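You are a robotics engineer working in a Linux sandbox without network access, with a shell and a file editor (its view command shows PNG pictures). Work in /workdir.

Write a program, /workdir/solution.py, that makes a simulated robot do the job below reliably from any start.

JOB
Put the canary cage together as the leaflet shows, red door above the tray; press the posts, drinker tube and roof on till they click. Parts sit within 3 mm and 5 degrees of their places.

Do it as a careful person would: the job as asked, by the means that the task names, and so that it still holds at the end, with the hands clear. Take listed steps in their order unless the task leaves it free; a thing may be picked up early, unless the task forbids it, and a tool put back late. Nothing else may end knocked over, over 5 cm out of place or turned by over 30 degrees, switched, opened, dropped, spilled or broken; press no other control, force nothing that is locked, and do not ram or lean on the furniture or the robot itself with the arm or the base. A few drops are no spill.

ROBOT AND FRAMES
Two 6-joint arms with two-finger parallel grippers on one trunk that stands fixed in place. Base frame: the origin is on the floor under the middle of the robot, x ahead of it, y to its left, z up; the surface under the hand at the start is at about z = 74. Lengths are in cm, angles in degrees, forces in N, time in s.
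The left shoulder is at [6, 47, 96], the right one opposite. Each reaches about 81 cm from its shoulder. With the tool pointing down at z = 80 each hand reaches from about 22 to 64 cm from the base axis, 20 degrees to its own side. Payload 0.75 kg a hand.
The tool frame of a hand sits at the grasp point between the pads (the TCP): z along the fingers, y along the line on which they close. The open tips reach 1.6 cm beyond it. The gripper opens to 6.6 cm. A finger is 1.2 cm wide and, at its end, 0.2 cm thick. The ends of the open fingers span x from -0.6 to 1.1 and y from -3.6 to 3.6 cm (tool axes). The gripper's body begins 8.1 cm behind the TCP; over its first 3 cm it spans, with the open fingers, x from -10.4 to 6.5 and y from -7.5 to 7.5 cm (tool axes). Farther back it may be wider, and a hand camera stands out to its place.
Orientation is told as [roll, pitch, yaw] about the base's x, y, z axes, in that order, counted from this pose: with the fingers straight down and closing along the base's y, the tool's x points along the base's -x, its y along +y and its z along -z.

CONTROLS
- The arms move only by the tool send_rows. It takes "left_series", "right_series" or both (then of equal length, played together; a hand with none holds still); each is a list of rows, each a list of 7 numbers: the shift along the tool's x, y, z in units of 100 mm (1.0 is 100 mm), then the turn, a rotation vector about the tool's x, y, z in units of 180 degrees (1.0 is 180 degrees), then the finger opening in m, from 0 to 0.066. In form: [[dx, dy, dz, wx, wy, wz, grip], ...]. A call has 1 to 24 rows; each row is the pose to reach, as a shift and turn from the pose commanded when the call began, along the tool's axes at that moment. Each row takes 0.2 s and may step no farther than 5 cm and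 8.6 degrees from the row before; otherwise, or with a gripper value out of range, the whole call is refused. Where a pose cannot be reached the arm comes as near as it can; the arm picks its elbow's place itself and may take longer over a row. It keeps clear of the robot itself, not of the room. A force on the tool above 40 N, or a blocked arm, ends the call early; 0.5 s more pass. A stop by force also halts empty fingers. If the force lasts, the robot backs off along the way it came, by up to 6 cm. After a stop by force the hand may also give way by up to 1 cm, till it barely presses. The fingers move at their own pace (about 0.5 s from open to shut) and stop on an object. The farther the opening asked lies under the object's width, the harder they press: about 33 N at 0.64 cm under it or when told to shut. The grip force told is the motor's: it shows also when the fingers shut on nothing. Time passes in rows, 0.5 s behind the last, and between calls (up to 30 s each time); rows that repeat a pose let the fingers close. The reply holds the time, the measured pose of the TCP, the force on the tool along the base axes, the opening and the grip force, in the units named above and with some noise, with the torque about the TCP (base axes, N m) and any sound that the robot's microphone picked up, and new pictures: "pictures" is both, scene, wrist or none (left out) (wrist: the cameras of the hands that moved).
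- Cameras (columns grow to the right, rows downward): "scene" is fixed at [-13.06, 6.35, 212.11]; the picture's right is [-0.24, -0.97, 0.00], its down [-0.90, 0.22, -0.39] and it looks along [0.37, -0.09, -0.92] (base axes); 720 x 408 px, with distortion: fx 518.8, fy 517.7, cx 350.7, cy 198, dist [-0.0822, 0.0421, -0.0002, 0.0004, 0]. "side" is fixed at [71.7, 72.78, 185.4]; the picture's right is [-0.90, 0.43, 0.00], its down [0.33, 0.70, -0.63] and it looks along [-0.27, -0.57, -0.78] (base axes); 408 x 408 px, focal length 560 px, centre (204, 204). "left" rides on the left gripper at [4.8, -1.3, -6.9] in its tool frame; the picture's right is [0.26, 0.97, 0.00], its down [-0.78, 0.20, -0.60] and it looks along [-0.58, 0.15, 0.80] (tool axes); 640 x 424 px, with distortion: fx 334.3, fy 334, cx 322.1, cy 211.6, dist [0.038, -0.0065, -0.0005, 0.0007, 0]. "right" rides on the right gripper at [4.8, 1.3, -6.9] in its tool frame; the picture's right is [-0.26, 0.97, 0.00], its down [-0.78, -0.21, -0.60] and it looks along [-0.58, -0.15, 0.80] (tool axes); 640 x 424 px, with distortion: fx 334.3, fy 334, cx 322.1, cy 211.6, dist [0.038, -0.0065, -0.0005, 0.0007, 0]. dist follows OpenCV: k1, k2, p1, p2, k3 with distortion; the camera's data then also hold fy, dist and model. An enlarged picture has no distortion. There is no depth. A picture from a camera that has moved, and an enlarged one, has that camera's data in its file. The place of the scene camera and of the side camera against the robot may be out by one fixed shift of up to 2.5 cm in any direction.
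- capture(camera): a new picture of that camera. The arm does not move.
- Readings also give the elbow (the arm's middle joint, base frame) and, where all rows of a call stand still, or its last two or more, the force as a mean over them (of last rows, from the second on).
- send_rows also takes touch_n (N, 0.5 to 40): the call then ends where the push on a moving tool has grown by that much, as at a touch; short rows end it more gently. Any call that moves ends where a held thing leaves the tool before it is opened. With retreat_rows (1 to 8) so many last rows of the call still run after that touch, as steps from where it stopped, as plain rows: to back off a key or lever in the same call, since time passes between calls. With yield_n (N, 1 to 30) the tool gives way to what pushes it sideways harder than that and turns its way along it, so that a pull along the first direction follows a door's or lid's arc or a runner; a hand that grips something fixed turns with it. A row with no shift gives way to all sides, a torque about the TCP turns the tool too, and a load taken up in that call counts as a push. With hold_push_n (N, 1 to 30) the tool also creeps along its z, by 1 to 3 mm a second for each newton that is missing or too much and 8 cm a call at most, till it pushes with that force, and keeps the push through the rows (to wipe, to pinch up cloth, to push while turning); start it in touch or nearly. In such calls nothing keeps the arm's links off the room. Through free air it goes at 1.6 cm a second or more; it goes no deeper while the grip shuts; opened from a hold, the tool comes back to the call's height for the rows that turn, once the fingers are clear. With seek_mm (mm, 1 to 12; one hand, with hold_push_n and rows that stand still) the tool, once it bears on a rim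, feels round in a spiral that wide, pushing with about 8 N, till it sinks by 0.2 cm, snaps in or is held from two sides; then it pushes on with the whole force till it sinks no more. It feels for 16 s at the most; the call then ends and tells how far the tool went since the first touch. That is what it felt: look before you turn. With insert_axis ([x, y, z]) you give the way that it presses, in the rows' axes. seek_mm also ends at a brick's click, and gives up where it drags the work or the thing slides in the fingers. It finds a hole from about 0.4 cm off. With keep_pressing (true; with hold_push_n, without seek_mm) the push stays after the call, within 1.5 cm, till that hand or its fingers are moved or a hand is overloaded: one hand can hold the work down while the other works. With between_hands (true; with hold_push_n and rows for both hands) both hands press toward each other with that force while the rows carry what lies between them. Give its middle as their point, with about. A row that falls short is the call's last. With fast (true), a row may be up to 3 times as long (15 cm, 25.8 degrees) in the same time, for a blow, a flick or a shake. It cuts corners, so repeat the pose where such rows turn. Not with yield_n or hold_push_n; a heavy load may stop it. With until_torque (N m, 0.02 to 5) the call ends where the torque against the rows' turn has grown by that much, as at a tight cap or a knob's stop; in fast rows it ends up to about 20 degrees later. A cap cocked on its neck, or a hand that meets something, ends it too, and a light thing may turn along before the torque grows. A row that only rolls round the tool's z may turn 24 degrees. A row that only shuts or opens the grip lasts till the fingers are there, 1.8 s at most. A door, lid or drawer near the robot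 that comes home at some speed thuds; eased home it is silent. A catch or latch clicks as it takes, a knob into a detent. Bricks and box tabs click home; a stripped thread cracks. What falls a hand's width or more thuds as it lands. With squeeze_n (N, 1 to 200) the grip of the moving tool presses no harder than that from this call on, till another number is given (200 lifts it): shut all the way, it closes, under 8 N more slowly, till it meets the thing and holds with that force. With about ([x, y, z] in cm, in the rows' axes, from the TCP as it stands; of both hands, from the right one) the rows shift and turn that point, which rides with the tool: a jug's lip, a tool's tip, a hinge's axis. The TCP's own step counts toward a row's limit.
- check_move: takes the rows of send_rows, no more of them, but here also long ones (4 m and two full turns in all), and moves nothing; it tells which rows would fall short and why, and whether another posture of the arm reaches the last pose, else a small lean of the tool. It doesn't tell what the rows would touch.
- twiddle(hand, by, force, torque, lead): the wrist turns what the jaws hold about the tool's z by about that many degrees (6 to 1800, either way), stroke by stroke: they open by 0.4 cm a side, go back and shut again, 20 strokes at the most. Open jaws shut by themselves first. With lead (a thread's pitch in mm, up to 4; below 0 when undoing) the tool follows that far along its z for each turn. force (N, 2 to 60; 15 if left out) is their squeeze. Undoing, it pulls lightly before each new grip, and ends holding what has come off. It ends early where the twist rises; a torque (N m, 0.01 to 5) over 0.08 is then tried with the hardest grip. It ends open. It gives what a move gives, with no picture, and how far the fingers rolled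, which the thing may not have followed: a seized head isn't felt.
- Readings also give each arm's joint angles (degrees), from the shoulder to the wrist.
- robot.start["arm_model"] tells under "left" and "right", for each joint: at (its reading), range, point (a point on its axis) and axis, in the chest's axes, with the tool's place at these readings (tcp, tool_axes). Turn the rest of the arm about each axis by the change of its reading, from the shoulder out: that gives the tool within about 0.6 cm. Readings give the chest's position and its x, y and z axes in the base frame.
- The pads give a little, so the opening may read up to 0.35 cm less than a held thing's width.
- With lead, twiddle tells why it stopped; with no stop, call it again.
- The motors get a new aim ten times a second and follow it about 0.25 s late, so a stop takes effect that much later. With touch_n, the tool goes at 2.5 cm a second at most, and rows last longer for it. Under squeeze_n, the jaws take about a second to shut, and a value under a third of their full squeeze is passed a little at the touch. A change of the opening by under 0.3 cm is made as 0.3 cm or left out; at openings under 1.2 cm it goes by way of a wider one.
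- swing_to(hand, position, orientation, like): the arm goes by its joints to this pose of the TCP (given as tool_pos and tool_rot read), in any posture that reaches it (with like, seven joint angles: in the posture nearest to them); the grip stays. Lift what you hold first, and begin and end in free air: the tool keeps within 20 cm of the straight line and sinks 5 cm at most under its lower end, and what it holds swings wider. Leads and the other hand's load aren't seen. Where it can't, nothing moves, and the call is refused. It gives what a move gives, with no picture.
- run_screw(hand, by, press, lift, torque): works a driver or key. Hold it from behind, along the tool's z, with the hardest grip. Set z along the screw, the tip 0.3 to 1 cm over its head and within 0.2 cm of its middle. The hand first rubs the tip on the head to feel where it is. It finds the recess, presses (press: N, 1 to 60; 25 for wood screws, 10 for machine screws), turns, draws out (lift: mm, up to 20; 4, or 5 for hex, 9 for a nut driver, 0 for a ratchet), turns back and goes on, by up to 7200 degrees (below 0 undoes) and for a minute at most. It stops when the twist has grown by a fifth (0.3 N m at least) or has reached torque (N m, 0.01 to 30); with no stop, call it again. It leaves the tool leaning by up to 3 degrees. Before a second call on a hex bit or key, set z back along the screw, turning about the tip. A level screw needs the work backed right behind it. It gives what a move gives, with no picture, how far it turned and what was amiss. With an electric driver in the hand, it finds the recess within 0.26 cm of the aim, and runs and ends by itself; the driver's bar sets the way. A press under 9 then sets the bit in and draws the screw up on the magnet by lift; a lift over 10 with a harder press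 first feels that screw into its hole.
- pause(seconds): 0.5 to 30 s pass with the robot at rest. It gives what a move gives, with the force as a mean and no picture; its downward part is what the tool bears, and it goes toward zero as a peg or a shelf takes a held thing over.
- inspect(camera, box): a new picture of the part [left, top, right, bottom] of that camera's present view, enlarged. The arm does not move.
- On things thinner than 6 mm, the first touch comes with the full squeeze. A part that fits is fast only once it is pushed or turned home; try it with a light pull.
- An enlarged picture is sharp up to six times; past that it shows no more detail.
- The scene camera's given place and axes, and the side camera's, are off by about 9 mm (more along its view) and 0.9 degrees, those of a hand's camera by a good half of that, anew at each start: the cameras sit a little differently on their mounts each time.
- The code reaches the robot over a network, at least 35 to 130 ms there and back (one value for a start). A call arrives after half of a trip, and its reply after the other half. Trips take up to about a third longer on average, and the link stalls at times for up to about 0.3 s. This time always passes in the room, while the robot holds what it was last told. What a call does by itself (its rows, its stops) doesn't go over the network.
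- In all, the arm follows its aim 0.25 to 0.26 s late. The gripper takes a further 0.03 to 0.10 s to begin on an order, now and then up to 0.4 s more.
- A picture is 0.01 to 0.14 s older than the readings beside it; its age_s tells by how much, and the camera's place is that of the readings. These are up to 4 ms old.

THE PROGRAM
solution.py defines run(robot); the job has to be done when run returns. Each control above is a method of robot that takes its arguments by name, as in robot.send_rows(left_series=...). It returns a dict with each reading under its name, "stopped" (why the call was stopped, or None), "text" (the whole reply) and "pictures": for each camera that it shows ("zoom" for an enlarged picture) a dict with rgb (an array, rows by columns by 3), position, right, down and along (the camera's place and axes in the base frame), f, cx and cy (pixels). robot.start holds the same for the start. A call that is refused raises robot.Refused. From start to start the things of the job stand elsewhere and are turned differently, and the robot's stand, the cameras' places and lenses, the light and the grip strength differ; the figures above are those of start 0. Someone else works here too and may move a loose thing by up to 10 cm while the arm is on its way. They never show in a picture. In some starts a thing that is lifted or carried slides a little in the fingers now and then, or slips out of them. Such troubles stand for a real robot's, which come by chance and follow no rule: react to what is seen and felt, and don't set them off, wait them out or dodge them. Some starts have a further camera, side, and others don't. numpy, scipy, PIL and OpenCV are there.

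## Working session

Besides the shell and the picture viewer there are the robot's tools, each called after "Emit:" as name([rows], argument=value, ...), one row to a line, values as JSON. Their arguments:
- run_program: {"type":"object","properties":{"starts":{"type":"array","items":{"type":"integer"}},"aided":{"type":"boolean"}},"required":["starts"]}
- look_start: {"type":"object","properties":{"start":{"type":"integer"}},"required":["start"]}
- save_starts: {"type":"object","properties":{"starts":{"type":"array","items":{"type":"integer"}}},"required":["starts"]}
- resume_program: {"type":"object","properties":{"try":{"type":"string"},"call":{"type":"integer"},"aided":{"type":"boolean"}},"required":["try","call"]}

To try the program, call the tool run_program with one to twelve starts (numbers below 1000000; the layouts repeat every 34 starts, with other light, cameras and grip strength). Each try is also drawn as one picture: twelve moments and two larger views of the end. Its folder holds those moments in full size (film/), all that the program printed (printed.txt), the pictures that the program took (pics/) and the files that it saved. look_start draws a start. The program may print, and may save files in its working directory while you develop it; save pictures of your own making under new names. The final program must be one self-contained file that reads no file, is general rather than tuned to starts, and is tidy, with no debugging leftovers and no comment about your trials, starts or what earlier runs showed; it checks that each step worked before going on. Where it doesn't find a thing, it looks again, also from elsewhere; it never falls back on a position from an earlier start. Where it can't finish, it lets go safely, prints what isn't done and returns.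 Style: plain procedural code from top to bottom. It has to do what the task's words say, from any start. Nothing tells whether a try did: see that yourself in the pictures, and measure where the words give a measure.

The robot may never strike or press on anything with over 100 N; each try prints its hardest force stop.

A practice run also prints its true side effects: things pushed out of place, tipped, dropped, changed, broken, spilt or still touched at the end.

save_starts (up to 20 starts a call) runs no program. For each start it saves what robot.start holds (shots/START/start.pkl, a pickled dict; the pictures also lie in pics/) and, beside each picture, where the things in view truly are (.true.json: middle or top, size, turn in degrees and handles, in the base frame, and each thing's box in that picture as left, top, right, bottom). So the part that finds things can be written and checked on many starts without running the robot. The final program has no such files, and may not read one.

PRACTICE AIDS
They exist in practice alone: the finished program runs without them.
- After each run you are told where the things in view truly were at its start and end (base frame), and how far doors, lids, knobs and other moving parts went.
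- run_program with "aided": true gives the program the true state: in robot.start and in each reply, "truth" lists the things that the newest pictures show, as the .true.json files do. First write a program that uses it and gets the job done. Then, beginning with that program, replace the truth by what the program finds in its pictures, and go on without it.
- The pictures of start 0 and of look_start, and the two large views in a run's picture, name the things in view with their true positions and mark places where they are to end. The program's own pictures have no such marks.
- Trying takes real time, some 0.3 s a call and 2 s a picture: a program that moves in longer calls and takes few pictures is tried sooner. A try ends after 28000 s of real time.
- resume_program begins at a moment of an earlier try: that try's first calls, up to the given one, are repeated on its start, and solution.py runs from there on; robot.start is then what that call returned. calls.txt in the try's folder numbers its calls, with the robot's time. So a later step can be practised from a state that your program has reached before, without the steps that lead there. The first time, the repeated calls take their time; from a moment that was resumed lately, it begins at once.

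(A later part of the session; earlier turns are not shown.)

```bash
cd /workdir/dev; cat src/l_seat.py
```

```text
# ---------------------------------------------------------------- seating a part
# A job names a part, its hand, and its seat on a host (the base, or the foot); a step is a pose against that seat.

# The points of a part that have to meet their place, how much each axis of the seat matters, and how closely (cm).
FITS = {"grille": ([(x, y, 0) for x in (-8.9, 8.9) for y in (-5.1, 5.1)], (1, 1, 0.5), 0.13),
        "tray": ([(-8.3, 7.4, 0.7), (8.3, 7.4, 0.7)], (0.8, 0.3, 1), 0.1), "post": ([(0, 0, -1.7)], (1, 1, 0.4), 0.06),
        "clip panel": ([(-9.5, 0, 0), (9.5, 0, 0)], (1, 1, 0.3), 0.1), "door panel": ([(-9.5, 0, 0), (9.5, 0, 0)], (1, 1, 0.3), 0.1),
        "end panel": ([(-5.5, 0, 0), (5.5, 0, 0)], (1, 1, 0.3), 0.1), "perch": ([(0, -5.6, 0), (0, 5.6, 0)], (0.6, 1, 0.4), 0.1),
        "cuttlebone": ([(0, 0, -3.5)], (0.6, 1, 0.4), 0.1), "foot": ([(0, 2.1, 1.6), (0, 3.8, 3)], (1, 1, 0.6), 0.08),
        "feeder": ([(-1.6, 1.7, 3), (1.6, 1.7, 3)], (1, 1, 0.5), 0.09), "tube": ([(0, 0, 0)], (1, 1, 0.4), 0.06),
        "roof": ([(x, y, 0) for x in (-10, 10) for y in (-6, 6)], (1, 1, 0.4), 0.08)}


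def seat_of(job):
    return pose_of(job.host) @ job.seat


def tool_for(job, step):
    return seat_of(job) @ step @ job.twin @ inv(things[job.name]["pose"])


def step_of(job):
    return inv(seat_of(job)) @ pose_of(job.name) @ inv(job.twin)


def lead(job, step, pace=1.0, free=False):
    """Takes the part to a step. Gives how far from it the part's tips stay, along the seat's axes."""
    if not slide(job.hand, tool_for(job, step), pace, free=free):
        raise Trouble(f"the {job.kind} was stopped")
    tips = FITS[job.kind][0]
    miss = (apply(step_of(job), tips) - apply(step, tips)).mean(0)
    log("  lead", step[:3, 3], "miss", miss, "force", arms[job.hand]["force"], "width", arms[job.hand]["width"], true_error(job.name))
    return miss


def see_held(job):
    """Sees how the held part lies against its host."""
    tips, weights, tolerance = FITS[job.kind]
    spots = apply(pose_of(job.name) @ inv(job.twin), tips)
    radius = norm(spots - spots.mean(0), axis=1).max() * 0.7 + 5
    axes = np.diag(weights) @ seat_of(job)[:3, :3].T
    seen = measure([job.name, job.host, "base"], job.host, spots, radius, tolerance, [OTHER[job.hand]], axes, 5)
    for name in (job.name, "base"):
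        if seen[name].count(False) > 1 and True not in seen[name]:
            raise Astray(name)


def line_up(job, step):
    """Brings the held part closely to a step."""
    tips, weights, tolerance = FITS[job.kind]
    see_held(job)
    lead(job, step, free=True)
    settle(job.hand, tool_for(job, step), 1.2 * tolerance, apply(things[job.name]["pose"] @ inv(job.twin), tips),
           np.diag(weights) @ seat_of(job)[:3, :3].T)


def clicked():
    return "snap" in state.heard or "click" in state.heard


def press_home(job):
    """Presses the part straight down, harder each time, till it clicks; what slides in the fingers is followed up."""
    for _ in range(2):
        aside = np.zeros(3)
        for force in (14, 21, 27, 33):
            path = line_to(job.hand, tool_for(job, shift(*aside)), 0.4)
            give = give_for(job.hand, np.array([0, 0, -force]), seat_of(job)[:3, 3])
            done = follow(job.hand, path + path[-1:] * 2, False, give, 2)
            log("  press", force, step_of(job)[:3, 3], "force", arms[job.hand]["force"], state.heard)
            aside[:2] = np.clip(aside[:2] - 0.6 * apply(step_of(job), FITS[job.kind][0]).mean(0)[:2], -0.3, 0.3)
            if clicked() and (job.kind != "roof" or force > 30) or not done:
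                break
        follow(job.hand, [joints_now(job.hand)] * 2, False)
        if clicked():
            return
        loosen(job.name, 0.4, 3)
        see_held(job)
    raise Trouble(f"the {job.kind} does not click")


def enter(job, above, inside):
    """Lines the part up over an opening and lowers it in; where it meets the rim, it goes up and looks again."""
    for _ in range(4):
        line_up(job, above)
        if lead(job, inside, 0.3)[2] < 0.45:
            return
        lead(job, shift(z=0.5) @ above)
        loosen(job.name, 0.15, 1.5)
        loosen("base", (0.15, 0.15, 0), (0, 0, 0.6))
    raise Trouble(f"the {job.kind} does not go in")


def lay_grille(job):
    """The grille goes down tilted, one corner first and into the base's corner; the walls then guide its edges."""
    enter(job, job.way[1], job.way[2])
    loosen("base", (0.3, 0.3, 0), (0, 0, 1))
    lead(job, shift(*step_of(job)[:2, 3], -0.1), 0.4)


def start_tray(job):
    lead(job, shift(0, -13.6, 0.9), free=True)
    line_up(job, shift(0, -13.1, 0.17))
    lead(job, shift(0, -11, 0.15), 0.4)
    lead(job, shift(0, -8.2, -0.15), 0.6)


def push(name, ways):
    """Pushes a part with shut fingers along the best of some ways, and draws the hand back."""
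    _, hand, way = best_push(name, ways)
    if hand is None:
        raise Trouble(f"the {name} can't be pushed home")
    way = inv(pose_of("base")) @ way
    reserve(hand, pose_of("base") @ way)
    arms[hand]["grip"] = 0.0
    go_to(hand, pose_of("base") @ way[0])
    sight(take_picture(hand), "base")
    slide(hand, pose_of("base") @ way[1], 1.0)
    measure(["base"], hand, [(pose_of("base") @ way[2])[:3, 3]], 12, 0.12, (), pose_of("base")[:3, 1:3].T, 2)
    settle(hand, pose_of("base") @ way[1], 0.15, tries=2)
    slide(hand, pose_of("base") @ way[2], 0.5, free=False)
    log("pushed", name, (inv(pose_of("base")) @ pose_of(hand) - way[2])[:3, 3], arms[hand]["force"])
    for back in ((0, -1.2, 0.4), (0, -2.5, 5)):
        slide(hand, pose_of("base") @ shift(*back) @ way[2], 1.0, free=False)
    arms[hand]["needs"] = []
    loosen("base", (0.3, 0.4, 0), (0, 0, 1.5))


def push_tray():
    """Pushes the tray in by its knob, till the base gives way a little."""
    push("tray", tray_pushes(pose_of("base"), SEATS["tray"][0][1, 3] - things["tray"]["pose"][1, 3]))
    put_thing("tray", "base", SEATS["tray"][0] @ shift(y=-0.1), spread((0.08, 0.25, 0.05), 0.3))


def right_cuttlebone():
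    """The cuttlebone is let go leaning; a push on its top, as far as the wires, stands it upright."""
    push("cuttlebone", pushes(pose_of("base"), [(0, 1.8, 21), (0, 3, 14.9), (0, 5, 14.9)]))


def set_post(job):
    enter(job, shift(z=2.1), shift(z=0.8))
    press_home(job)


def slide_panel(job):
    """Slides a panel down between its posts; where it binds, it is eased up and sent down again."""
    enter(job, shift(z=15.6), shift(z=12.8))
    for depth in (0.2, 0.5, 0.8):
        high = lead(job, shift(z=-depth), 1.0)[2] - depth
        if high < 0.25:
            return
        lead(job, shift(z=high + 1))
    raise Trouble(f"the {job.kind} does not slide down")


def lower_into_cage(job):
    line_up(job, job.way[0])
    for step in job.way[1:-2]:
        lead(job, step, 1.0, free=True)
    line_up(job, job.way[-2])
    lead(job, job.way[-1], 0.4)


def centre(hand, name, seat):
    """Moves a held part that hangs in a window sideways, to the window's middle."""
    axis = (pose_of("base") @ seat)[:3, 0]
    loosen(name, 0.12, 0.5)
    measure([name, "base"], "base", [centre_of(name)], 7, 0.05, [OTHER[hand]], axis[None], 3)
    for _ in range(4):
        off = (centre_of(name) - (pose_of("base") @ seat)[:3, 3]) @ axis
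        log("  centre", name, "%.2f" % off, true_error(name))
        if abs(off) < 0.06:
            return
        slide(hand, shift(*-off * axis) @ pose_of(hand), 0.3, free=False)


def hang(job):
    line_up(job, job.way[0])
    lead(job, job.way[1], 0.4)
    lead(job, shift(z=0.05), 0.3)
    centre(job.hand, job.name, job.seat)


def press_tube(job):
    """The press shifts the foot in its window, so the tube then brings it back to the middle."""
    enter(job, shift(z=1.2), shift(z=0.3))
    press_home(job)
    put_thing("foot", job.hand, inv(pose_of(job.hand)) @ pose_of("foot"), spread(0.2, 2))
    try:
        slide(job.hand, shift(z=0.3) @ pose_of(job.hand), 0.3, free=False)
        centre(job.hand, "foot", SEATS["foot"][0])
    finally:
        put_thing("foot", "base", SEATS["foot"][0], spread(0.2, 2))


def press_roof(job):
    enter(job, shift(z=1.5), shift(z=0.4))
    press_home(job)


SEATING = {"grille": lay_grille, "tray": start_tray, "post": set_post, "clip panel": slide_panel, "door panel": slide_panel,
           "end panel": slide_panel, "perch": lower_into_cage, "cuttlebone": lower_into_cage, "foot": hang, "feeder": hang,
           "tube": press_tube, "roof": press_roof}


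def is_seated(job):
    """Looks whether a part that has been let go sits in its place; if it seems not to, takes a closer look."""
    corners = SHAPES[job.kind]["corners"]
    for tolerance in (0.16, 0.08):
        spots = apply(pose_of(job.name), [corners.min(0), corners.max(0)])
        seen = measure([job.name, job.host, "base"], job.host, spots, size_of(job.name) + 1, tolerance, HANDS)[job.name]
        off = norm(apply(step_of(job), corners) - corners, axis=1).max()
        log("seated?", job.name, seen, "off %.2f" % off, untwist(step_of(job)) * [1, 1, 1, 57, 57, 57], true_error(job.name))
        if True in seen and off < 0.6:
            return True
        loosen(job.name, 0.4, 3, shift(*middle_of(SHAPES[job.kind])))
    return False


def withdraw(job):
    """Takes the held part back from where it is to the start of its way."""
    for step in job.way[::-1]:
        if norm(step[:3, 3]) > norm(step_of(job)[:3, 3]) + 0.3:
            slide(job.hand, tool_for(job, step), 1.0, free=False)


def fit(name, seat):
    """Fetches a part, seats it and lets go of it. A click shows that it is home, or else a look."""
    kind = kind_of(name)
    host = "foot" if kind == "tube" else "base"
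    routes = routes_to(kind, seat)
    begun = [np.less(gap(pose_of(host) @ route[-1], pose_of(name)), (4, 20)).all() for route in routes]
    hand, route = fetch(name, routes[begun] if any(begun) else routes, host)
    twin = inv(seat @ WAYS[kind][0][-1]) @ route[-1]
    job = SimpleNamespace(name=name, kind=kind, hand=hand, host=host, seat=seat, twin=twin, way=inv(seat) @ route @ inv(twin))
    checkpoint("held " + name)
    reserve(hand, [tool_for(job, step) for step in job.way])
    if any(begun):
        withdraw(job)
    go_to(hand, tool_for(job, job.way[0]))
    loosen("base", (0.05, 0.05, 0), (0, 0, 0.2))
    sight(take_picture(hand), "base")
    state.heard = ""
    try:
        SEATING[kind](job)
    except Trouble:
        if not has_lost(hand):
            withdraw(job)
        raise
    loosen("base", (0.15, 0.15, 0), (0, 0, 0.6))
    put_thing(name, host, route[-1] if kind == "tray" else seat @ twin, spread(0.25, 2, shift(*middle_of(SHAPES[kind]))))
    let_go(hand, name)
    if kind == "tray":
        push_tray()
    if kind == "cuttlebone":
        right_cuttlebone()
    if kind not in ("post", "tube", "roof") and not is_seated(job):
        raise Trouble(f"the {kind} is not in its place")
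    state.seated[name] = seat @ twin
    if kind == "post" or "panel" in kind:
        things["base"]["shape"] = SHAPES["base"] = combine(SHAPES["base"], SHAPES[kind], seat @ twin)
        forget(name)
```

```bash
cd /workdir/dev; cat src/m_run.py src/f_motion.py
```

```text
# ---------------------------------------------------------------- the job

def get_ready():
    for hand in HANDS:
        take_aim(hand)
        run_path(hand, [raised(joints_now(hand), 15), rest_angles(hand)])
    missing = survey()
    for hand in HANDS:
        calibrate(hand)
        park(hand)
    for name in missing:
        find(name)
    state.site = site_for_cage()
    state.keep_free = apply(state.site, FLOOR_PLAN)


def stand_for_tray():
    site = site_for_tray()
    log("tray site", site[:3, 3], yaw_of(site), "cage site", state.site[:3, 3], yaw_of(state.site))
    needed = apply(site, np.vstack([FLOOR_PLAN, TRAY_LANE]))
    state.keep_free = np.vstack([needed, apply(state.site, FLOOR_PLAN)])
    make_room(needed, 3)
    move_base(site)


def close_tray():
    for _ in range(3):
        loosen("tray", (0, 0.6, 0), 0)
        knob = apply(pose_of("tray"), [(0, -6.4, 1)])
        measure(["tray", "base"], "base", knob, 11, 0.07, HANDS, pose_of("base")[:3, 1:2].T)
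        out = SEATS["tray"][0][1, 3] - things["tray"]["pose"][1, 3]
        log("tray out", out, true_error("tray"))
        if out < 0.17:
            return
        push_tray()
    raise Trouble("the tray is not home")


def bring_over(name, hand):
    """Puts a part down on an arm's own side, with its front towards that arm."""
    spots = bare_spots(name)
    spots = spots[np.argsort(norm(spots - (30, 0.65 * SHOULDER[hand][1], TABLE), axis=1))[:5]]
    poses = [shift(*spot) @ turn("z", np.degrees(np.arctan2(*(spot - SHOULDER[hand])[1::-1])) - 90) for spot in spots]
    hand, route = fetch(name, np.array([[lift_of(name, pose), pose] for pose in poses]), None)
    put_down(hand, name, route[-1])


def stand_for_cage():
    """Moves the base to its site. While it is still low, each arm gets a feeder within its reach."""
    site = site_for_cage()
    state.keep_free = np.vstack([apply(pose, FLOOR_PLAN) for pose in (site, pose_of("base"))])
    make_room(apply(site, FLOOR_PLAN), 7)
    move_base(site)
    state.keep_free = apply(pose_of("base"), FLOOR_PLAN)
    for hand in HANDS:
        name = min(("feeder 1", "feeder 2"), key=lambda name: norm(centre_of(name) - SHOULDER[hand]))
        if norm(centre_of(name) - SHOULDER[hand]) > 55:
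            bring_over(name, hand)
    close_tray()


def fit_next(kind):
    """Fits one more part of a kind: the farthest free seat comes first, with the part that suits it best."""
    names = [name for name in things if kind_of(name) == kind and name not in state.seated]
    taken = [pose[:3, 3] for name, pose in state.seated.items() if kind_of(name) == kind]
    seats = [seat for seat in SEATS[kind] if all(norm(seat[:3, 3] - place) > 3 for place in taken)]
    names = [name for name in names if holder_of(name)] or names
    seat = max(seats, key=lambda seat: (pose_of("base") @ seat)[0, 3] + 0.2 * norm((pose_of("base") @ seat)[:3, 3] - centre_of(names[0])))
    if len(names) > 1:
        routes = pose_of("base") @ routes_to(kind, seat)
        names.sort(key=lambda name: (plan_for(name, routes, 9.0 if kind == "end panel" else np.inf)["cost"], norm(centre_of(name) - routes[0, -1, :3, 3])))
    fit(names[0], seat)


def check_table():
    """Looks from above whether the loose things still are where they were, and seeks those that are not."""
    astray = []
    for y in (-35, 20):
        pic = take_picture("scene", (42, y, TABLE), 32)
        names = [name for name in loose(things) if name not in RACKED and (centre_of(name)[1] < -8) == (y < 0)]
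        astray += [name for name in names if sight(pic, name, 0.3) is False]
    for name in astray:
        if sight(take_picture("scene", centre_of(name), size_of(name) + 2), name, 0.3) is False:
            forget(name)
    for name, thing in things.items():
        if thing["shape"] is None and thing["parent"] is None and "camera" not in name:
            find(name)


def recover(trouble):
    """After a mishap: gives up what has fallen for lost, doubts what did not show, and frees the empty hands."""
    for hand, arm in arms.items():
        arm["needs"] = []
        if has_lost(hand):
            name, arm["holds"] = arm["holds"], None
            put_thing(name, None, pose_of(name), spread(3, 20))
            forget(name)
    for hand, arm in arms.items():
        if arm["holds"] is None:
            if clearance(hand, joints_now(hand), room_for(hand)) < 1:
                slide(hand, shift(z=2) @ pose_of(hand) @ shift(z=-3), free=False)
            park(hand)
    if isinstance(trouble, Astray):
        loosen(trouble.args[0], 0.5, 50 / size_of(trouble.args[0]))


def finish():
    close_tray()
    for hand in HANDS:
        park(hand, 60)


STEPS = ["ready", "tray site", "grille", "tray", "cage site", *["post"] * 4, "clip panel", "door panel", "end panel", "end panel",
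         "perch", "perch", "cuttlebone", "foot", "feeder", "feeder", "tube", "roof", "finish"]
CHORES = {"ready": get_ready, "tray site": stand_for_tray, "cage site": stand_for_cage, "finish": finish}


def do_step(step):
    """Does a step of the job, and tries it again after a mishap."""
    trouble = None
    for _ in range(5):
        try:
            if trouble:
                print(f"{step}: {trouble}; trying again")
                recover(trouble)
            if step not in ("ready", "finish"):
                check_table()
            return CHORES[step]() if step in CHORES else fit_next(step)
        except (Trouble, state.robot.Refused) as error:
            trouble = error
            checkpoint("trouble")
    raise trouble


def give_up():
    """Puts down what the hands hold, and draws them back."""
    for hand in HANDS:
        try:
            if arms[hand]["holds"] and not has_lost(hand):
                fetch(arms[hand]["holds"], None)
            park(hand, 60)
        except Trouble as trouble:
            print(f"The {hand} hand stays where it is: {trouble}")


def run(robot):
    begin(robot)
    for done, step in enumerate(STEPS):
        try:
            do_step(step)
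        except (Trouble, robot.Refused) as trouble:
            give_up()
            print(f"Stopped: {trouble}. Not done: {', '.join(STEPS[done:])}")
            return
    print("The cage is put together.")


# ---------------------------------------------------------------- moving an arm

SAG = np.array([0, 0.026, 0.022, 0.055, 0.03, 0])
STICK = np.array([0.28, 0.1, 0.35, 0.15, 0.15, 0.22])
GAINS = np.array([43, 265, 227, 78, 37, 10.4])


def lags(hand, read):
    """How far past their angles the joints are aimed to bear the arm's weight, and their dead bands (degrees)."""
    links = link_poses(hand, read)
    twists = np.degrees(joint_twists(links))
    lever = -(twists[:3] - skew(apply(links[5], (0, 0, -10))) @ twists[3:])[2]
    band = STICK + arms[hand]["stick"] + np.abs(lever) * [0, 0.012, 0, 0, 0, 0]
    return arms[hand]["trim"] - SAG * lever, np.maximum(band, 0.05)


def give_for(hand, force, point):
    """How far past their angles the joints are aimed (degrees) so that the hand pushes with a force (N) at a point."""
    twists = np.degrees(joint_twists(link_poses(hand, joints_now(hand))))
    return np.degrees(force @ (twists[:3] - skew(point) @ twists[3:]) / 100 / GAINS)


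def has_lost(hand):
    """Whether the fingers have closed further than the part that they held lets them."""
    arm = arms[hand]
    return arm["holds"] is not None and arm["width"] < max(arm["span"] - 0.6, 0.35 * arm["span"])


def send(hand, poses, **options):
    """Sends the tool's aim through these poses. False if the arm was stopped or fell short."""
    arm, poses, done = arms[hand], list(poses), True
    while poses:
        back, rows, last = inv(arm["aim"]), [], np.zeros(6)
        while poses and len(rows) < 24:
            row = untwist(back @ poses[0])
            over = max(norm(row[:3] - last[:3]) / 4.9, np.degrees(norm(row[3:] - last[3:])) / 8.4)
            if rows and (norm(row[3:]) > 2.6 or over > 1 and norm(row[3:]) > 1):
                break
            if over > 1:
                poses.insert(0, blend(arm["aim"], poses[0], 0.5))
                continue
            arm["aim"], last = poses.pop(0), row
            rows.append([*(row[:3] / 10).tolist(), *(row[3:] / np.pi).tolist(), arm["grip"] / 100])
        reply = note(state.robot.send_rows(**{hand + "_series": rows}, **options))
        if reply["stopped"] or "out of reach" in reply["text"]:
            log(hand, "stopped:", reply["text"].split("\n")[-2:])
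            arm.update(aim=tool_at(hand, arm["read"]), adrift=True)
            if arm["holds"]:
                note(state.robot.pause(seconds=1))
            done, poses = False, []
        for side in filter(has_lost, HANDS):
            raise Trouble(f"the {kind_of(arms[side]['holds'])} has slipped out of the fingers")
    return done


def take_aim(hand):
    """In free air, gives the arm an aim that is known, at about the place where it stands."""
    arm = arms[hand]
    aim = tool_at(hand, arm["read"] + lags(hand, arm["read"])[0])
    angles = Rotation.from_matrix((aim @ DOWN)[:3, :3]).as_euler("xyz", degrees=True)
    try:
        note(state.robot.swing_to(hand=hand, position=aim[:3, 3].tolist(), orientation=angles.tolist()))
        arm.update(aim=aim, adrift=False)
    except state.robot.Refused:
        arm.update(aim=tool_at(hand, arm["read"]) if arm["aim"] is None else arm["aim"], adrift=True)


def follow(hand, path, free=True, press=None, hold=0, **options):
    """Takes the joints through true angles, one set for each row, aiming past their sag and friction.

    Moves in free air teach the sag and the friction. With press, the aim also gives way for that force (N)."""
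    arm = arms[hand]
    reads = [arm["read"]] + [q - arm["offset"] - arm["flex"] for q in path]
    way, aims = np.zeros(6), []
    for k in range(1, len(reads)):
        way = np.clip((reads[min(k + 1, len(path))] - reads[max(k - 2, 0)]) / 0.06, -1, 1)
        sag, band = lags(hand, reads[k])
        aims.append(reads[k] + sag + way * band + (0 if press is None else press * k / len(path)))
    done = send(hand, [tool_at(hand, q) for q in aims + aims[-1:] * hold], **options)
    if done and free:
        sag, band = lags(hand, arm["read"])
        rest = aims[-1] - arm["read"] - sag
        slid = (arm["read"] - reads[0]) * way > 0.1
        miss = np.clip(rest - np.where(slid, way * band, np.clip(rest, -band, band)), -0.8, 0.8)
        arm["trim"] = np.clip(arm["trim"] + 0.45 * miss, -1.2, 1.2)
        arm["stick"] = np.clip(arm["stick"] + 0.1 * miss * way * slid, -0.15, 0.4)
    return done


def line_to(hand, goal, pace=1.5, start=None):
    """True joint angles along a straight line of the tool, pace cm apart. None if a part is out of reach."""
    start = pose_of(hand) if start is None else start
    length, angle = gap(start, goal)
    count = int(max(length / pace, angle / (2.5 * pace))) + 1
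    path = solve_joints(hand, np.array([blend(start, goal, k / count) for k in range(count + 1)]))
    return list(path[1:]) if np.abs(np.diff(path, axis=0)).max() < 25 else None


def slide(hand, goal, pace=1.5, **options):
    path = line_to(hand, goal, pace)
    if path is None:
        raise Trouble(f"the {hand} arm can't follow the line")
    return follow(hand, path, **options)


def settle(hand, goal, tolerance, points=((0, 0, 0),), axes=np.eye(3), tries=5):
    """Corrects the tool in free air till its points read close to where they lie at goal, along some axes."""
    for k in range(tries):
        miss = norm((apply(pose_of(hand), points) - apply(goal, points)) @ axes.T, axis=1).max()
        log("   settle", hand, "%.3f" % miss)
        if miss < tolerance * (1 + 0.15 * k):
            return
        slide(hand, goal, 1.0)


def set_grip(hand, width, rows=3, **options):
    arms[hand]["grip"] = float(np.clip(width, 0, 6.6))
    send(hand, [arms[hand]["aim"]] * rows, **options)


# ---------------------------------------------------------------- keeping clear

def holder_of(name):
    while name in things:
        name = things[name]["parent"]
    return name


def room_for(hand, without=(), alone=False):
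    """Points on everything that is in an arm's way."""
    clouds = [apply(pose_of(name), thing["shape"]["cloud"]) for name, thing in things.items()
              if thing["shape"] and name not in without and (hand is None or holder_of(name) != hand)]
    clouds += [state.clutter, np.linspace((DECK_EDGE, -70, DECK), (DECK_EDGE, 70, DECK), 100)]
    if not alone:
        clouds += [apply(pose, shape["cloud"]) for shape, pose in arm_bodies(OTHER[hand])] + arms[OTHER[hand]]["needs"]
    points = np.vstack(clouds)
    return {"points": points, "tree": cKDTree(points)}


def floor_gap(points):
    """How far points stay over the table, and over the robot's own deck."""
    over_deck = np.maximum(points[:, 0] - DECK_EDGE, points[:, 2] - DECK)
    return min(points[:, 2].min() - TABLE, over_deck.min())


def clearance(hand, q, room, width=None, load=None, fingers=True):
    """The least gap (cm, up to 4) between the arm at true angles q, or its load of points, and the room."""
    least, bodies = 4.0, arm_bodies(hand, q, width)
    for shape, pose in bodies:
        local = apply(inv(pose), room["points"])
        near = local[((local > shape["corners"].min(0) - 4) & (local < shape["corners"].max(0) + 4)).all(1)]
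        first = 0 if fingers or shape is LIMB else len(shape["solids"]) - 1
        if len(near):
            least = min(least, outside(shape, near)[first:].min())
        least = min(least, floor_gap(apply(pose, shape["corners"][16 if first else 0:])))
    if load is not None:
        points = apply(bodies[0][1], load)
        least = min(least, floor_gap(points), room["tree"].query(points, distance_upper_bound=5)[0].min() - 0.4)
    return least


def load_of(hand):
    """Points, in the tool's axes, on all that a hand carries."""
    clouds = [apply(inv(pose_of(hand)) @ pose_of(name), thing["shape"]["cloud"]) for name, thing in things.items()
              if thing["shape"] and holder_of(name) == hand]
    return np.vstack(clouds) if clouds else None


def sweep(hand, a, b):
    """How far (cm) the hand's farthest parts travel between two sets of joint angles, and how far it turns."""
    poses = [tool_at(hand, a + (b - a) * part) for part in np.linspace(0, 1, 7)]
    steps = np.array([gap(p, q) for p, q in zip(poses, poses[1:])]).max(0) * 6
    return steps[0], steps[1]


def leg_is_clear(hand, a, b, room, load, ends, margin):
    """Whether the arm keeps a margin from a to b; near the path's two ends it may be as close as it is there."""
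    length, angle = sweep(hand, a, b)
    count = int((length + 0.25 * angle) / (0.8 + 0.7 * margin)) + 2
    for k in sorted(range(count + 1), key=lambda k: abs(k - count / 2)):
        q = a + (b - a) * k / count
        need = min([margin] + [room_there + 0.04 * margin * np.abs(q - end).max() for end, room_there in ends]) - 0.25
        if clearance(hand, q, room, load=load) < need:
            return False
    return True


def raised(q, lift):
    return np.clip(q + lift * np.array([0, -1, 0.25, 0, 0.75, 0]), LOWEST, HIGHEST)


def ways_out(hand, end, clear):
    """Short paths from a posture into freer air, the simplest first: along a line of the tool, then lifting the arm."""
    tool = tool_at(hand, end)
    outs = [out for cm in (4, 9) for out in (tool @ shift(z=-cm), shift(z=cm) @ tool)] + [shift(3, 0, 3) @ tool]
    firsts = [[end]] + [[end, q] for q in (joints_for(hand, out) for out in outs) if q is not None and clear(end, q)]
    ways = list(enumerate(firsts))
    for k, way in enumerate(firsts[:1] + firsts[1:][-2:]):
        tops = [raised(way[-1], lift) for lift in (10, 22, 40)]
        tops += [raised(way[-1] + state.random.normal(size=6) * [15, 10, 15, 20, 20, 20], 20) for _ in range(3)]
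        ways += [(2 + 2 * k + 1.5 * j, way + [q]) for j, q in enumerate(tops) if clear(way[-1], q)]
    return ways


def find_path(hand, goal, room):
    start, load = joints_now(hand), load_of(hand)
    ends = [(q, clearance(hand, q, room, load=load)) for q in (start, goal)]
    for margin in (2.5, 1.4, 0.7) if ends[1][1] > 0.1 else ():
        def clear(a, b):
            return leg_is_clear(hand, a, b, room, load, ends, margin)

        if clear(start, goal):
            return [goal]
        pairs = itertools.product(ways_out(hand, start, clear), ways_out(hand, goal, clear))
        for (_, out), (_, back) in sorted(pairs, key=lambda pair: pair[0][0] + pair[1][0])[1:200]:
            if clear(out[-1], back[-1]):
                return out[1:] + back[::-1]
    return None


def run_path(hand, path):
    if arms[hand].get("adrift", True):
        take_aim(hand)
    rows, a = [], joints_now(hand)
    for b in path:
        length, angle = sweep(hand, a, b)
        count = int(max(length / 4.4, angle / 7.6)) + 1
        speeds = np.ones(count) if count < 3 else np.r_[0.5, np.ones(count - 1), 0.5]
        rows += [a + (b - a) * part for part in np.cumsum(speeds) / speeds.sum()]
        a = b
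    if not follow(hand, rows):
        raise Trouble(f"the {hand} arm was stopped on its way")


def rest_angles(hand, inward=25):
    return np.array([-inward if hand == "left" else inward, -55, 125, 0, 95, 0.0])


def park(hand, inward=25):
    goal = rest_angles(hand, inward)
    if np.abs(joints_now(hand) - goal).max() > 8:
        path = find_path(hand, goal, room_for(hand))
        run_path(hand, path or [raised(joints_now(hand), 25), goal])


def travel(hand, goal):
    """Takes the arm to true joint angles by a clear way; the other arm makes room if it has to."""
    path = find_path(hand, goal, room_for(hand))
    if path is None and arms[OTHER[hand]]["holds"] is None:
        park(OTHER[hand])
        path = find_path(hand, goal, room_for(hand))
    if path is None:
        raise Trouble(f"no clear way for the {hand} arm")
    run_path(hand, path)


def reserve(hand, poses):
    """Keeps the other arm out of the room that an arm and its load need at these poses of the tool."""
    other, load = OTHER[hand], load_of(hand)
    needs = [apply(pose, shape["cloud"]) for q in solve_joints(hand, np.array(poses)) if not np.isnan(q).any()
             for shape, pose in arm_bodies(hand, q)] + [apply(pose, load) for pose in poses if load is not None]
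    if needs and arms[other]["holds"] is None and clearance(other, joints_now(other), {"points": np.vstack(needs)}) < 2.5:
        park(other)
    arms[hand]["needs"] = needs
```

```bash
cd /workdir/dev; cat src/g_look.py src/h_survey.py
```

```text
# ---------------------------------------------------------------- looking

ALIKE = {"base": [turn("z", 180)], "tube": [shift(z=6.12) @ turn("x", 180)]}


def bodies_from(eye, without=()):
    """Everything that can hide something, with its pose in the axes of a camera at eye."""
    bodies = [(thing["shape"], pose_of(name)) for name, thing in things.items() if thing["shape"] and name not in without]
    bodies += [(DECK_SHAPE, np.eye(4)), *arm_bodies("left"), *arm_bodies("right")]
    back = inv(eye)
    return [(shape, back @ pose) for shape, pose in bodies]


def zoom_box(camera, eye, focus, radius):
    """The part of a camera's view that shows a ball round focus, and about the lens of its enlarged picture."""
    lens, spot = state.lens[camera], apply(inv(eye), focus)
    middle = project(lens, spot)
    if spot[2] < 3 or (middle < 0).any() or (middle > lens["size"]).any():
        return None, None
    zoom = np.clip(lens["size"][1] * spot[2] / (2 * radius * lens["f"][1]), 1, 6)
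    half = lens["size"] / zoom / 2
    corner = np.clip(middle, half, lens["size"] - half) - half
    return np.r_[corner, corner + 2 * half], {**lens, "f": lens["f"] * zoom, "c": (lens["c"] - corner) * zoom}


def take_picture(camera, focus=None, radius=None):
    part = None if focus is None else zoom_box(camera, pose_of(camera + " camera"), focus, radius)[0]
    if part is None or part[2] - part[0] > 0.9 * state.lens[camera]["size"][0]:
        reply = note(state.robot.capture(camera=camera))
    else:
        reply = note(state.robot.inspect(camera=camera, box=np.round(part).astype(int).tolist()))
    return {**prepare(next(iter(reply["pictures"].values()))), "camera": camera + " camera"}


def best_fit(pic, shape, told, cov, others):
    """The best of several fits near a told pose: (pose, information, share of the edges found)."""
    _, slope = slopes(pic, told, {"point": shape["corners"], "normal": np.full((len(shape["corners"]), 2), 0.7)})
    reach = np.sqrt(np.median(np.sum(slope @ cov * slope, 1)))
    fits = [refine(pic, shape, told, told, cov, others, (int(np.clip(2.5 * reach, 6, 16)), 6, 4))]
    if reach > 2.5:
        for _, start in scatter_search(pic, shape, told, cov, others):
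            if gap(start, fits[0][0])[0] > 0.03:
                fits.append(refine(pic, shape, start, told, cov, others))
    offs = [untwist(inv(told) @ fit[0]) for fit in fits]
    return fits[np.argmax([fit[2] - 0.004 * off @ inv(cov) @ off for fit, off in zip(fits, offs)])]


def bias_of(shape, pose):
    """Covariance of the error that all edges of a thing share in one picture, mostly in its distance."""
    middle = apply(pose, middle_of(shape))
    ray = np.r_[middle @ pose[:3, :3], 0, 0, 0] * 0.02 / min(radius_of(shape), 9)
    return np.outer(ray, ray) + spread(0.015, 0.9 / radius_of(shape), shift(*middle_of(shape)))


def slack_of(name):
    """The thing whose pose is at fault when this one isn't quite where it was thought, and how it may have moved."""
    parent = things[name]["parent"]
    if parent in HANDS:
        return name, spread((0.4, 0.08, 0.4), (1.5, 9, 1.5), inv(things[name]["pose"]))
    if parent in RACKED:
        return slack_of(parent)
    if parent is not None:
        return name, spread((0.05, 0.8, 0.05), 0.2) if name == "tray" else spread(0.25, 15 / radius_of(things[name]["shape"]))
    return name, spread((0.7, 0.7, 0.02), (0.1, 0.1, 50 / radius_of(things[name]["shape"])), frame(pose_of(name)[:3, :3].T))


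def sight(pic, name, least=0.45, start=None):
    """Fits a thing in a picture, from a start if one is given, and learns from that if enough of its edges were found.

    Gives whether they were, or None if too little of the thing is in view."""
    eye, pose, shape = pose_of(pic["camera"]), pose_of(name), things[name]["shape"]
    told, others = inv(eye) @ pose, bodies_from(eye, [name])
    if start is None and len(edge_marks(pic, shape, told, others)["own"]) < 20:
        return None
    slope = adjoint(inv(pose)) @ (slope_of(name) - slope_of(pic["camera"]))
    cov, bias = slope @ state.cov @ slope.T, bias_of(shape, told)
    if start is None:
        found, info, share, _ = best_fit(pic, shape, told, cov + bias, others)
    else:
        found, info, share, _ = refine(pic, shape, inv(eye) @ start, told, cov + bias, others)
    change = untwist(inv(told) @ found)
    surprise = change @ np.linalg.solve(cov + bias, change)
    if start is None and (share < least + 0.05 or surprise > 20):
        culprit, slack = slack_of(name)
        carry = slope[:, things[culprit]["slot"]]
        wider = cov + carry @ slack @ carry.T
        again = best_fit(pic, shape, told, wider + bias, others)
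        log(f"  wider {name}: share {share:.2f} -> {again[2]:.2f} d2 {surprise:.0f}")
        if again[2] > max(least + 0.07, share + (0.07 if surprise < 20 else -0.01)):
            (found, info, share, _), cov, change = again, wider, untwist(inv(told) @ again[0])
            state.cov[things[culprit]["slot"], things[culprit]["slot"]] += slack
    log(f"  sight {pic['camera']} {name}: share {share:.2f} d2 {change @ inv(cov + bias) @ change:.1f}", change * [1, 1, 1, 57, 57, 57])
    show(pic, name, shape, found, others, share)
    if share < least:
        return False
    learn(slope, cov @ np.linalg.solve(cov + bias, change), np.linalg.solve(np.eye(6) + info @ bias, info))
    if name in ALIKE and np.ptp(things[name]["votes"]) < 1000:
        weigh_sides(pic, name, found, others)
    return True


def weigh_sides(pic, name, found, others):
    """Counts what a picture says for each way round that a thing may be, and turns it to the likeliest."""
    thing, ways = things[name], [np.eye(4), *ALIKE[name]]
    fits = [refine(pic, thing["shape"], found @ way, found @ way, spread(0.04, 0.5), others, (4,)) for way in ways]
    thing["votes"] = thing["votes"] + np.array([(share - 0.45) * length for _, _, share, length in fits])
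    best = int(np.argmax(thing["votes"]))
    log("   votes", name, thing["votes"] - thing["votes"].min())
    if best:
        slot, carry = thing["slot"], adjoint(inv(ways[best]))
        state.cov[slot] = carry @ state.cov[slot]
        state.cov[:, slot] = state.cov[:, slot] @ carry.T
        thing.update(pose=thing["pose"] @ ways[best], votes=np.roll(thing["votes"], -best))


def doubt(name, against, spots, axes, cov):
    """Standard error (cm), along some axes, of where a thing lies against another, at the worst of some spots."""
    slope = slope_of(name) - slope_of(against)
    rows = np.array([axes @ (slope[:3] - skew(point) @ slope[3:]) for point in spots])
    return np.sqrt(np.sum(rows @ cov * rows, (1, 2)).max())


def cov_after(camera, names, focus, radius, q=None):
    """The filter's covariance as it would be after a look by a camera, whose arm may stand at other angles."""
    cov, kept = state.cov.copy(), None
    if q is not None:
        arm = arms[camera]
        kept, arm["read"] = arm["read"], q - arm["offset"] - arm["flex"]
        cov[arm["flex slot"]], cov[:, arm["flex slot"]] = 0, 0
        cov[arm["flex slot"], arm["flex slot"]] = np.diag(FLEX ** 2)
    eye = pose_of(camera + " camera")
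    lens = zoom_box(camera, eye, focus, radius)[1]
    for name in names if lens else ():
        pose = pose_of(name)
        marks = edge_marks(lens, things[name]["shape"], inv(eye) @ pose, bodies_from(eye, [name]), most=90)
        if len(marks["own"]) >= 20:
            flow = slopes(lens, inv(eye) @ pose, marks)[1]
            clear = np.where(marks["same"].all(1), 0.3, 0.8) * min(1.0, len(flow) / 60)
            slope = adjoint(inv(pose)) @ (slope_of(name) - slope_of(camera + " camera"))
            info = (flow.T * mark_weights(lens, inv(eye) @ pose, marks) * clear) @ flow
            info = np.linalg.solve(np.eye(6) + info @ bias_of(things[name]["shape"], inv(eye) @ pose), info)
            cov -= gain_of(slope, info, cov) @ (slope @ cov)
    if kept is not None:
        arms[camera]["read"] = kept
    return cov


def effort(a, b):
    """About how many seconds an arm takes between two sets of joint angles."""
    return np.abs(a - b) @ [0.03, 0.025, 0.02, 0.012, 0.015, 0.012]


def viewpoints(hand, focus, radius, room, heights=(12, 28, 45, 62, 82), count=26):
    """Joint angles from which the hand's camera sees a ball round focus over its fingers, from different sides."""
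    mount = things[hand + " camera"]["pose"]
    ray = mount[:3, :3] @ [0, -0.26, 0.966]
    aside = np.cross(ray, [0, 1, 0]) / norm(np.cross(ray, [0, 1, 0]))
    back = inv(frame(np.c_[aside, np.cross(ray, aside), ray], mount[:3, 3]))
    now, found = joints_now(hand), []
    for height in heights:
        for bearing in np.arange(0, 360, 22.5 if height < 70 else 90):
            line = shift(*focus) @ turn("z", bearing) @ turn("y", 90 + height)
            options = [(joints_for(hand, line @ shift(z=-max(15, 2.6 * radius) - far) @ turn("z", roll) @ back), far)
                       for far in (2, 8, 16) for roll in (0, 90, 180, 270)]
            options = sorted([(effort(now, q) + 0.15 * far, k, q) for k, (q, far) in enumerate(options) if q is not None])
            clear = next(((cost, q) for cost, _, q in options[:6] if clearance(hand, q, room, load=load_of(hand)) > 3), None)
            found += [clear] if clear else []
    found.sort(key=lambda option: option[0])
    return [found[int(k)] for k in np.linspace(0, len(found) - 1, min(count, len(found)))]


def measure(names, against, spots, radius, tolerance, movers=(), axes=np.eye(3), most=4):
    """Looks at things round some spots till the first is known well enough against a hand or another thing.

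    Each look is the one that tells most for its time; the hands named as movers may go to look. Gives, for each
    thing, what the looks found: True where it was seen, False where it should have shown and didn't."""
    focus, used, seen = np.mean(spots, 0), [], {name: [] for name in names}
    names = list(seen)
    for _ in range(most):
        now = doubt(names[0], against, spots, axes, state.cov)
        if now < tolerance:
            break
        options = [(0, camera, None) for camera in ("scene", *HANDS)]
        for hand in movers:
            options += [(1 + cost, hand, q) for cost, q in viewpoints(hand, focus, radius, room_for(hand))]
        rated = []
        for cost, camera, q in options:
            place = (pose_of(camera + " camera") if q is None else tool_at(camera, q) @ things[camera + " camera"]["pose"])[:3, 3]
            if all(camera != before or norm(place - there) > 8 for before, there in used):
                after = doubt(names[0], against, spots, axes, cov_after(camera, names, focus, radius, q))
                gain = np.log(now / max(after, 0.8 * tolerance))
                rated.append((gain / (4 + cost), gain, len(rated), camera, q, place))
        for _, gain, _, camera, q, place in sorted(rated, reverse=True)[:4]:
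            path = [] if q is None else find_path(camera, q, room_for(camera))
            if path is not None:
                break
        else:
            break
        if gain < 0.04:
            break
        if path:
            run_path(camera, path)
        used.append((camera, place))
        pic = take_picture(camera, focus, radius)
        for name in names[::-1]:
            seen[name].append(sight(pic, name))
    log("measure", names[0], "doubt %.3f" % doubt(names[0], against, spots, axes, state.cov), seen)
    return seen


# ---------------------------------------------------------------- finding things on the table

CELL, UNSEEN = 0.4, -0.25
PLAN = np.stack(np.meshgrid(np.arange(0, 104, CELL), np.arange(-88, 80, CELL), TABLE, indexing="ij"), -1)[:, :, 0]
MAIN = {"base": GREEN, "roof": GREEN, "post rack": GREEN, "panel rack": WHITE, "tray": WHITE, "grille": WHITE,
        "feeder": YELLOW, "foot": BLUE, "tube": PALE, "perch rack": PINE, "cuttlebone": WHITE, "post": GREEN,
        "clip panel": WHITE, "door panel": WHITE, "end panel": WHITE, "perch": PINE}
TWO_WAY = ("roof", "post rack", "grille", "cuttlebone", "post", "perch")


def cells_of(points):
    return np.round((points[:, :2] - PLAN[0, 0, :2]) / CELL).astype(int)


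def loose(names):
    return [name for name in names if name in things and things[name]["shape"] and things[name]["parent"] is None]


def lying(kind, *turns):
    """Poses in which a part rests on the table over the origin, one for each turn."""
    corners = SHAPES[kind]["corners"]
    spots = [apply(pose, corners) for pose in turns]
    return [shift(*-(s.min(0) + s.max(0))[:2] / 2, -s[:, 2].min()) @ pose for s, pose in zip(spots, turns)]


@lru_cache(maxsize=None)
def rests_of(kind):
    upright, sides = turn("x", 0), [turn("x", 90), turn("x", -90), turn("y", 90), turn("y", -90), turn("x", 180)]
    return lying(kind, *{"tube": [sides[0], upright, sides[4]], "cuttlebone": [upright, sides[0]], "post": sides[:1],
                         "clip panel": sides[:1], "door panel": sides[:1], "end panel": sides[:1]}.get(kind, [upright]))


@lru_cache(maxsize=None)
def filled(rack, names):
    parts = [moved(post_solids() if rack == "post rack" else SHAPES[kind_of(name)]["solids"], RACKED[rack][name]) for name in names]
    unseen = [moved(SHAPES[kind_of(name)]["unseen"], RACKED[rack][name]) for name in names]
    return make_shape(SHAPES[rack]["solids"] + sum(parts, []), 0.5, sum(unseen, []))


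def left_in(rack):
    return tuple(name for name in RACKED.get(rack, ()) if name not in things or things[name]["parent"] == rack)


def look_of(kind):
    """The shape by which a thing is first found: a rack with its parts in it."""
    return filled(kind, left_in(kind)) if kind in RACKED else SHAPES[kind]


def table_view(pics, colour, without):
    """One camera's pictures laid on the table's plane: how well each cell suits a thing of a colour, and its surround."""
    eye = pose_of(pics[0]["camera"])
    rays = apply(inv(eye), PLAN)
    bodies = [(shape.get("whole", shape), pose) for shape, pose in bodies_from(eye, without)]
    met = first_hit(bodies, rays[::2, ::2].reshape(-1, 3))[1].reshape(rays[::2, ::2].shape[:2])
    hidden = cv2.dilate(np.kron((met >= 0) & ((met != WOOD) | (colour == PINE)), np.ones((2, 2), "u1")), np.ones((3, 3)))
    inner, outer = np.full(hidden.shape, UNSEEN, "f4"), np.full(hidden.shape, 0.2, "f4")
    for pic in pics:
        pixels = project(pic, rays)
        shown = (hidden == 0) & (rays[..., 2] > 1) & (pixels > 0).all(2) & (pixels < pic["size"] - 1).all(2)
        if shown.any():
            blur = 0.3 * CELL * pic["f"][0] / np.median(rays[..., 2][shown])
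            own, wood = (sample(cv2.GaussianBlur(pic["tints"][c], (0, 0), blur), pixels)[shown] for c in (colour, WOOD))
            inner[shown], outer[shown] = 2 * own - 1, 0.8 * wood + 0.2 - 1.6 * own
    return inner, outer


def outline(shape, middle, pose, colour, spot, half):
    """The cells round middle that the shape's solids of one colour cover as seen from spot, and those next to them."""
    masks = np.zeros((2, 2 * half + 1, 2 * half + 1), "u1")
    solids, points = shape["whole"]["solids"], apply(pose, shape["whole"]["corners"]) + middle
    flat = spot[:2] + (points[:, :2] - spot[:2]) * (spot[2] - TABLE) / np.maximum(spot[2] - points[:, 2:], 2)
    cells = np.round(((flat - middle[:2]) / CELL + half)[:, ::-1] * 8).astype("i4")
    first = 0
    for k, part in enumerate(solids):
        own = part["colour"] == (WOOD if colour == PINE else colour) and k < len(shape["solids"])
        corners, first = cells[first:first + len(part["points"])], first + len(part["points"])
        cv2.fillConvexPoly(masks[int(own)], cv2.convexHull(corners), 255, cv2.LINE_AA, 3)
    rest, inside = masks.astype("f4") / 255
    inside = inside ** 3
    return inside, (cv2.dilate(inside, np.ones((9, 9))) - cv2.dilate(inside, np.ones((3, 3)))) * (1 - 0.7 * rest)


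def search(pics, name, near=None, within=0.0):
    """Poses on the table at which a thing might show in one camera's pictures, the best first.

    Near a given point they differ in their turn; else they lie at different places."""
    kind, spot = kind_of(name), pose_of(pics[0]["camera"])[:3, 3]
    shape, colour = look_of(kind), MAIN[kind]
    views = table_view(pics, colour, family_of(name))
    size = int(2 * radius_of(shape) / CELL) | 1
    zone = (PLAN[..., 0] > 10) & (PLAN[..., 0] < 72) if near is None else norm(PLAN[..., :2] - near[:2], axis=2) < within
    zone &= cv2.blur((views[0] > 0).astype("f4"), (size, size)) > 0.03
    zone &= cv2.blur((views[1] > 0.6).astype("f4"), (size + 12, size + 12)) > 0.15
    rests = rests_of(kind) if name in things else rests_of(kind)[:1]
    side, found = 40 if spot[2] > TABLE + 80 else 20, []
    for i, j, rest in itertools.product(range(0, PLAN.shape[0], side), range(0, PLAN.shape[1], side), rests):
        cells = np.argwhere(zone[i:i + side, j:j + side]) + (i, j)
        if not len(cells):
            continue
        (top, left), (bottom, right) = cells.min(0), cells.max(0) + 1
        middle, corners = PLAN[(top + bottom - 1) // 2, (left + right - 1) // 2], apply(rest, shape["corners"])
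        grow = (spot[2] - TABLE) / max(spot[2] - TABLE - corners[:, 2].max(), 8)
        half = int((norm(corners[:, :2], axis=1).max() * grow + norm(middle[:2] - spot[:2]) * (grow - 1)) / CELL) + 6
        maps = [np.pad(view, half)[top:bottom + 2 * half, left:right + 2 * half] for view in views]
        for yaw in range(0, 180 if kind in TWO_WAY else 360, 6 if kind == "panel rack" else 10 if size > 25 else 20):
            pose = turn("z", yaw) @ rest
            kernels = outline(shape, middle, pose, colour, spot, half)
            inside = cv2.matchTemplate(maps[0], kernels[0] / (kernels[0].sum() + 1e-6), cv2.TM_CCORR)
            if inside.max() < (-0.9 if size > 25 else -0.5):
                break
            if inside.max() < -0.15:
                continue
            around = cv2.matchTemplate(maps[1], kernels[1] / (kernels[1].sum() + 1e-6), cv2.TM_CCORR)
            score = np.where(zone[top:bottom, left:right], np.minimum(inside, around) * 0.6 + (inside + around) * 0.2, -1)
            a, b = np.unravel_index(score.argmax(), score.shape)
            found.append((score[a, b], shift(*PLAN[top + a, left + b]) @ pose))
    best = []
    for _, pose in sorted(found, key=lambda option: -option[0]):
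        if len(best) < 5 and all(gap(pose, other)[0] > 6 or near is not None and gap(pose, other)[1] > 35 for other in best):
            best.append(pose)
    return best


def likeliest(pic, name, candidates):
    """Fits each candidate pose in a picture. Gives the fit with most to show for it, and its share of edges found."""
    eye, shape = pose_of(pic["camera"]), look_of(kind_of(name))
    others, fits = bodies_from(eye, family_of(name)), [(-np.inf, None, 0.0)]
    for pose in candidates:
        upright = frame(pose[:3, :3].T, middle_of(shape))
        cov = spread((0.5, 0.5, 0.3), (1, 1, 5 if radius_of(shape) > 5 else 12), upright)
        found, _, share, length = best_fit(pic, shape, inv(eye) @ pose, cov, others)
        fits.append(((share - 0.3) * np.sqrt(length), eye @ found, share))
    return max(fits, key=lambda fit: fit[0])[1:]


def put_on_table(pic, name, found):
    """Starts anew with a thing that a picture shows at about this pose, resting on the table."""
    kind = kind_of(name)
    rest = max(rests_of(kind), key=lambda rest: rest[2, :3] @ found[2, :3])
    pose = shift(*(found @ inv(rest))[:2, 3], TABLE) @ turn("z", yaw_of(found @ inv(rest))) @ rest
    add_thing(name, look_of(kind), None, pose, spread((4, 4, 0.04), (0.15, 0.15, 15), inv(rest)))
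    for part in left_in(name):
        forget(part)
    sight(pic, name, 0.2, found)
    things[name]["shape"] = SHAPES[kind]
    for part in left_in(name):
        slack = ((0.3, 0.05, 0.04), (1.5, 0.2, 0.2)) if "panel" in name else ((0.08, 0.08, 0.04), (0.5, 0.5, 1))
        add_thing(part, SHAPES[kind_of(part)], name, RACKED[name][part], spread(*slack))


def spot(pics, name, near=None, within=0.0):
    """Seeks a thing in the pictures that a camera has just taken, and checks the likely places in enlarged ones."""
    camera, shape, finds = pics[0]["camera"].split()[0], look_of(kind_of(name)), []
    for place in search(pics, name, near, within)[:1 if near is not None else 4]:
        focus = apply(place, middle_of(shape))
        pic = take_picture(camera, focus, radius_of(shape) + 3)
        found, share = likeliest(pic, name, [place] + search([pic], name, focus, 3.0))
        finds.append((share, len(finds), pic, found))
        if share > 0.5:
            break
    log("spot", camera, name, [round(float(f[0]), 2) for f in finds])
    if not finds or max(finds)[0] < 0.33:
        return False
    put_on_table(max(finds)[2], name, max(finds)[3])
    return True


def overview():
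    """Pictures of the whole table from the scene camera, with the free arms drawn back."""
    for hand in HANDS:
        if arms[hand]["holds"] is None:
            park(hand, 105)
    return [take_picture("scene"), *(take_picture("scene", (42, y, TABLE), 32) for y in (-35, 20))]


def forget(name):
    if name in things:
        things[name]["shape"] = None


def find(name, pics=None):
    """Finds a thing anywhere on the table: from above, and else with the hands' cameras, place by place."""
    before = pose_of(name)[:3, 3] if name in things else None
    forget(name)
    if spot(pics or overview(), name):
        return
    places = [(x, y, TABLE) for x in (20, 42) for y in (-50, -25, 0, 25, 45)]
    for place in places if before is None else [before] + sorted(places, key=lambda place: norm(place - before)):
        hand = min(HANDS, key=lambda hand: norm(SHOULDER[hand] - place) + 100 * (arms[hand]["holds"] is not None))
        views = viewpoints(hand, np.array(place), 14, room_for(hand), (50, 65))
        path = next(filter(None, (find_path(hand, q, room_for(hand)) for _, q in views[:5])), None)
        if path:
            run_path(hand, path)
            if spot([take_picture(hand)], name, np.array(place), 22):
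                return
    raise Trouble(f"the {kind_of(name)} was not found")


def map_table(pics):
    """Notes how far each cell lies inside the table's edge, and points over whatever else stands at its back and sides."""
    inner, outer = table_view(pics, BLACK, ())
    top = cv2.morphologyEx((outer > 0.7).astype("u1"), cv2.MORPH_OPEN, np.ones((7, 7)))
    _, labels, sizes, _ = cv2.connectedComponentsWithStats(top)
    cells = np.argwhere((labels > 0) & (sizes[labels, 4] > 0.3 * sizes[1:, 4].max()))
    cells = np.vstack([cells, *(cells_of(apply(pose_of(name), things[name]["shape"]["corners"])) for name in loose(things))])
    top = cv2.fillConvexPoly(np.zeros_like(top), cv2.convexHull(cells[:, ::-1].astype("i4")), 1)
    state.table = cv2.distanceTransform(top, cv2.DIST_L2, 5) * CELL
    strange = cv2.morphologyEx(((outer < 0.5) & (inner != UNSEEN)).astype("u1"), cv2.MORPH_OPEN, np.ones((11, 11)))
    strange &= (PLAN[..., 0] > 58) | (np.abs(PLAN[..., 1]) > 70) & (PLAN[..., 0] > 20)
    rim = (strange > cv2.erode(strange, np.ones((9, 9)))) & (PLAN[..., 0] < 85)
    state.clutter = np.vstack([PLAN[::4, ::4][rim[::4, ::4]] + (0, 0, z) for z in range(1, 28, 2)])


def survey():
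    pics = overview()
    names = ["base", "roof", "post rack", "tray", "panel rack", "grille", "feeder 1", "feeder 2", "foot", "perch rack",
             "tube", "cuttlebone"]
    missing = [name for name in names if not spot(pics, name)]
    map_table(pics)
    return missing


def calibrate(hand):
    """Looks at the base from several postures, which tells how the arm's joints and its camera are off."""
    focus, slot = apply(pose_of("base"), (0, 0, 3)), arms[hand]["offset slot"]
    views = [q for _, q in viewpoints(hand, focus, 12, room_for(hand), (35, 55, 75), 20)]
    good = 0
    while views and good < 3:
        left = [np.trace(cov_after(hand, ["base"], focus, 12, q)[slot, slot]) * (1 + 0.05 * effort(joints_now(hand), q)) for q in views]
        path = find_path(hand, views.pop(int(np.argmin(left))), room_for(hand))
        if path:
            run_path(hand, path)
            good += bool(sight(take_picture(hand, focus, 13), "base"))
    if not good:
        raise Trouble(f"the {hand} hand's camera does not find the base")
```

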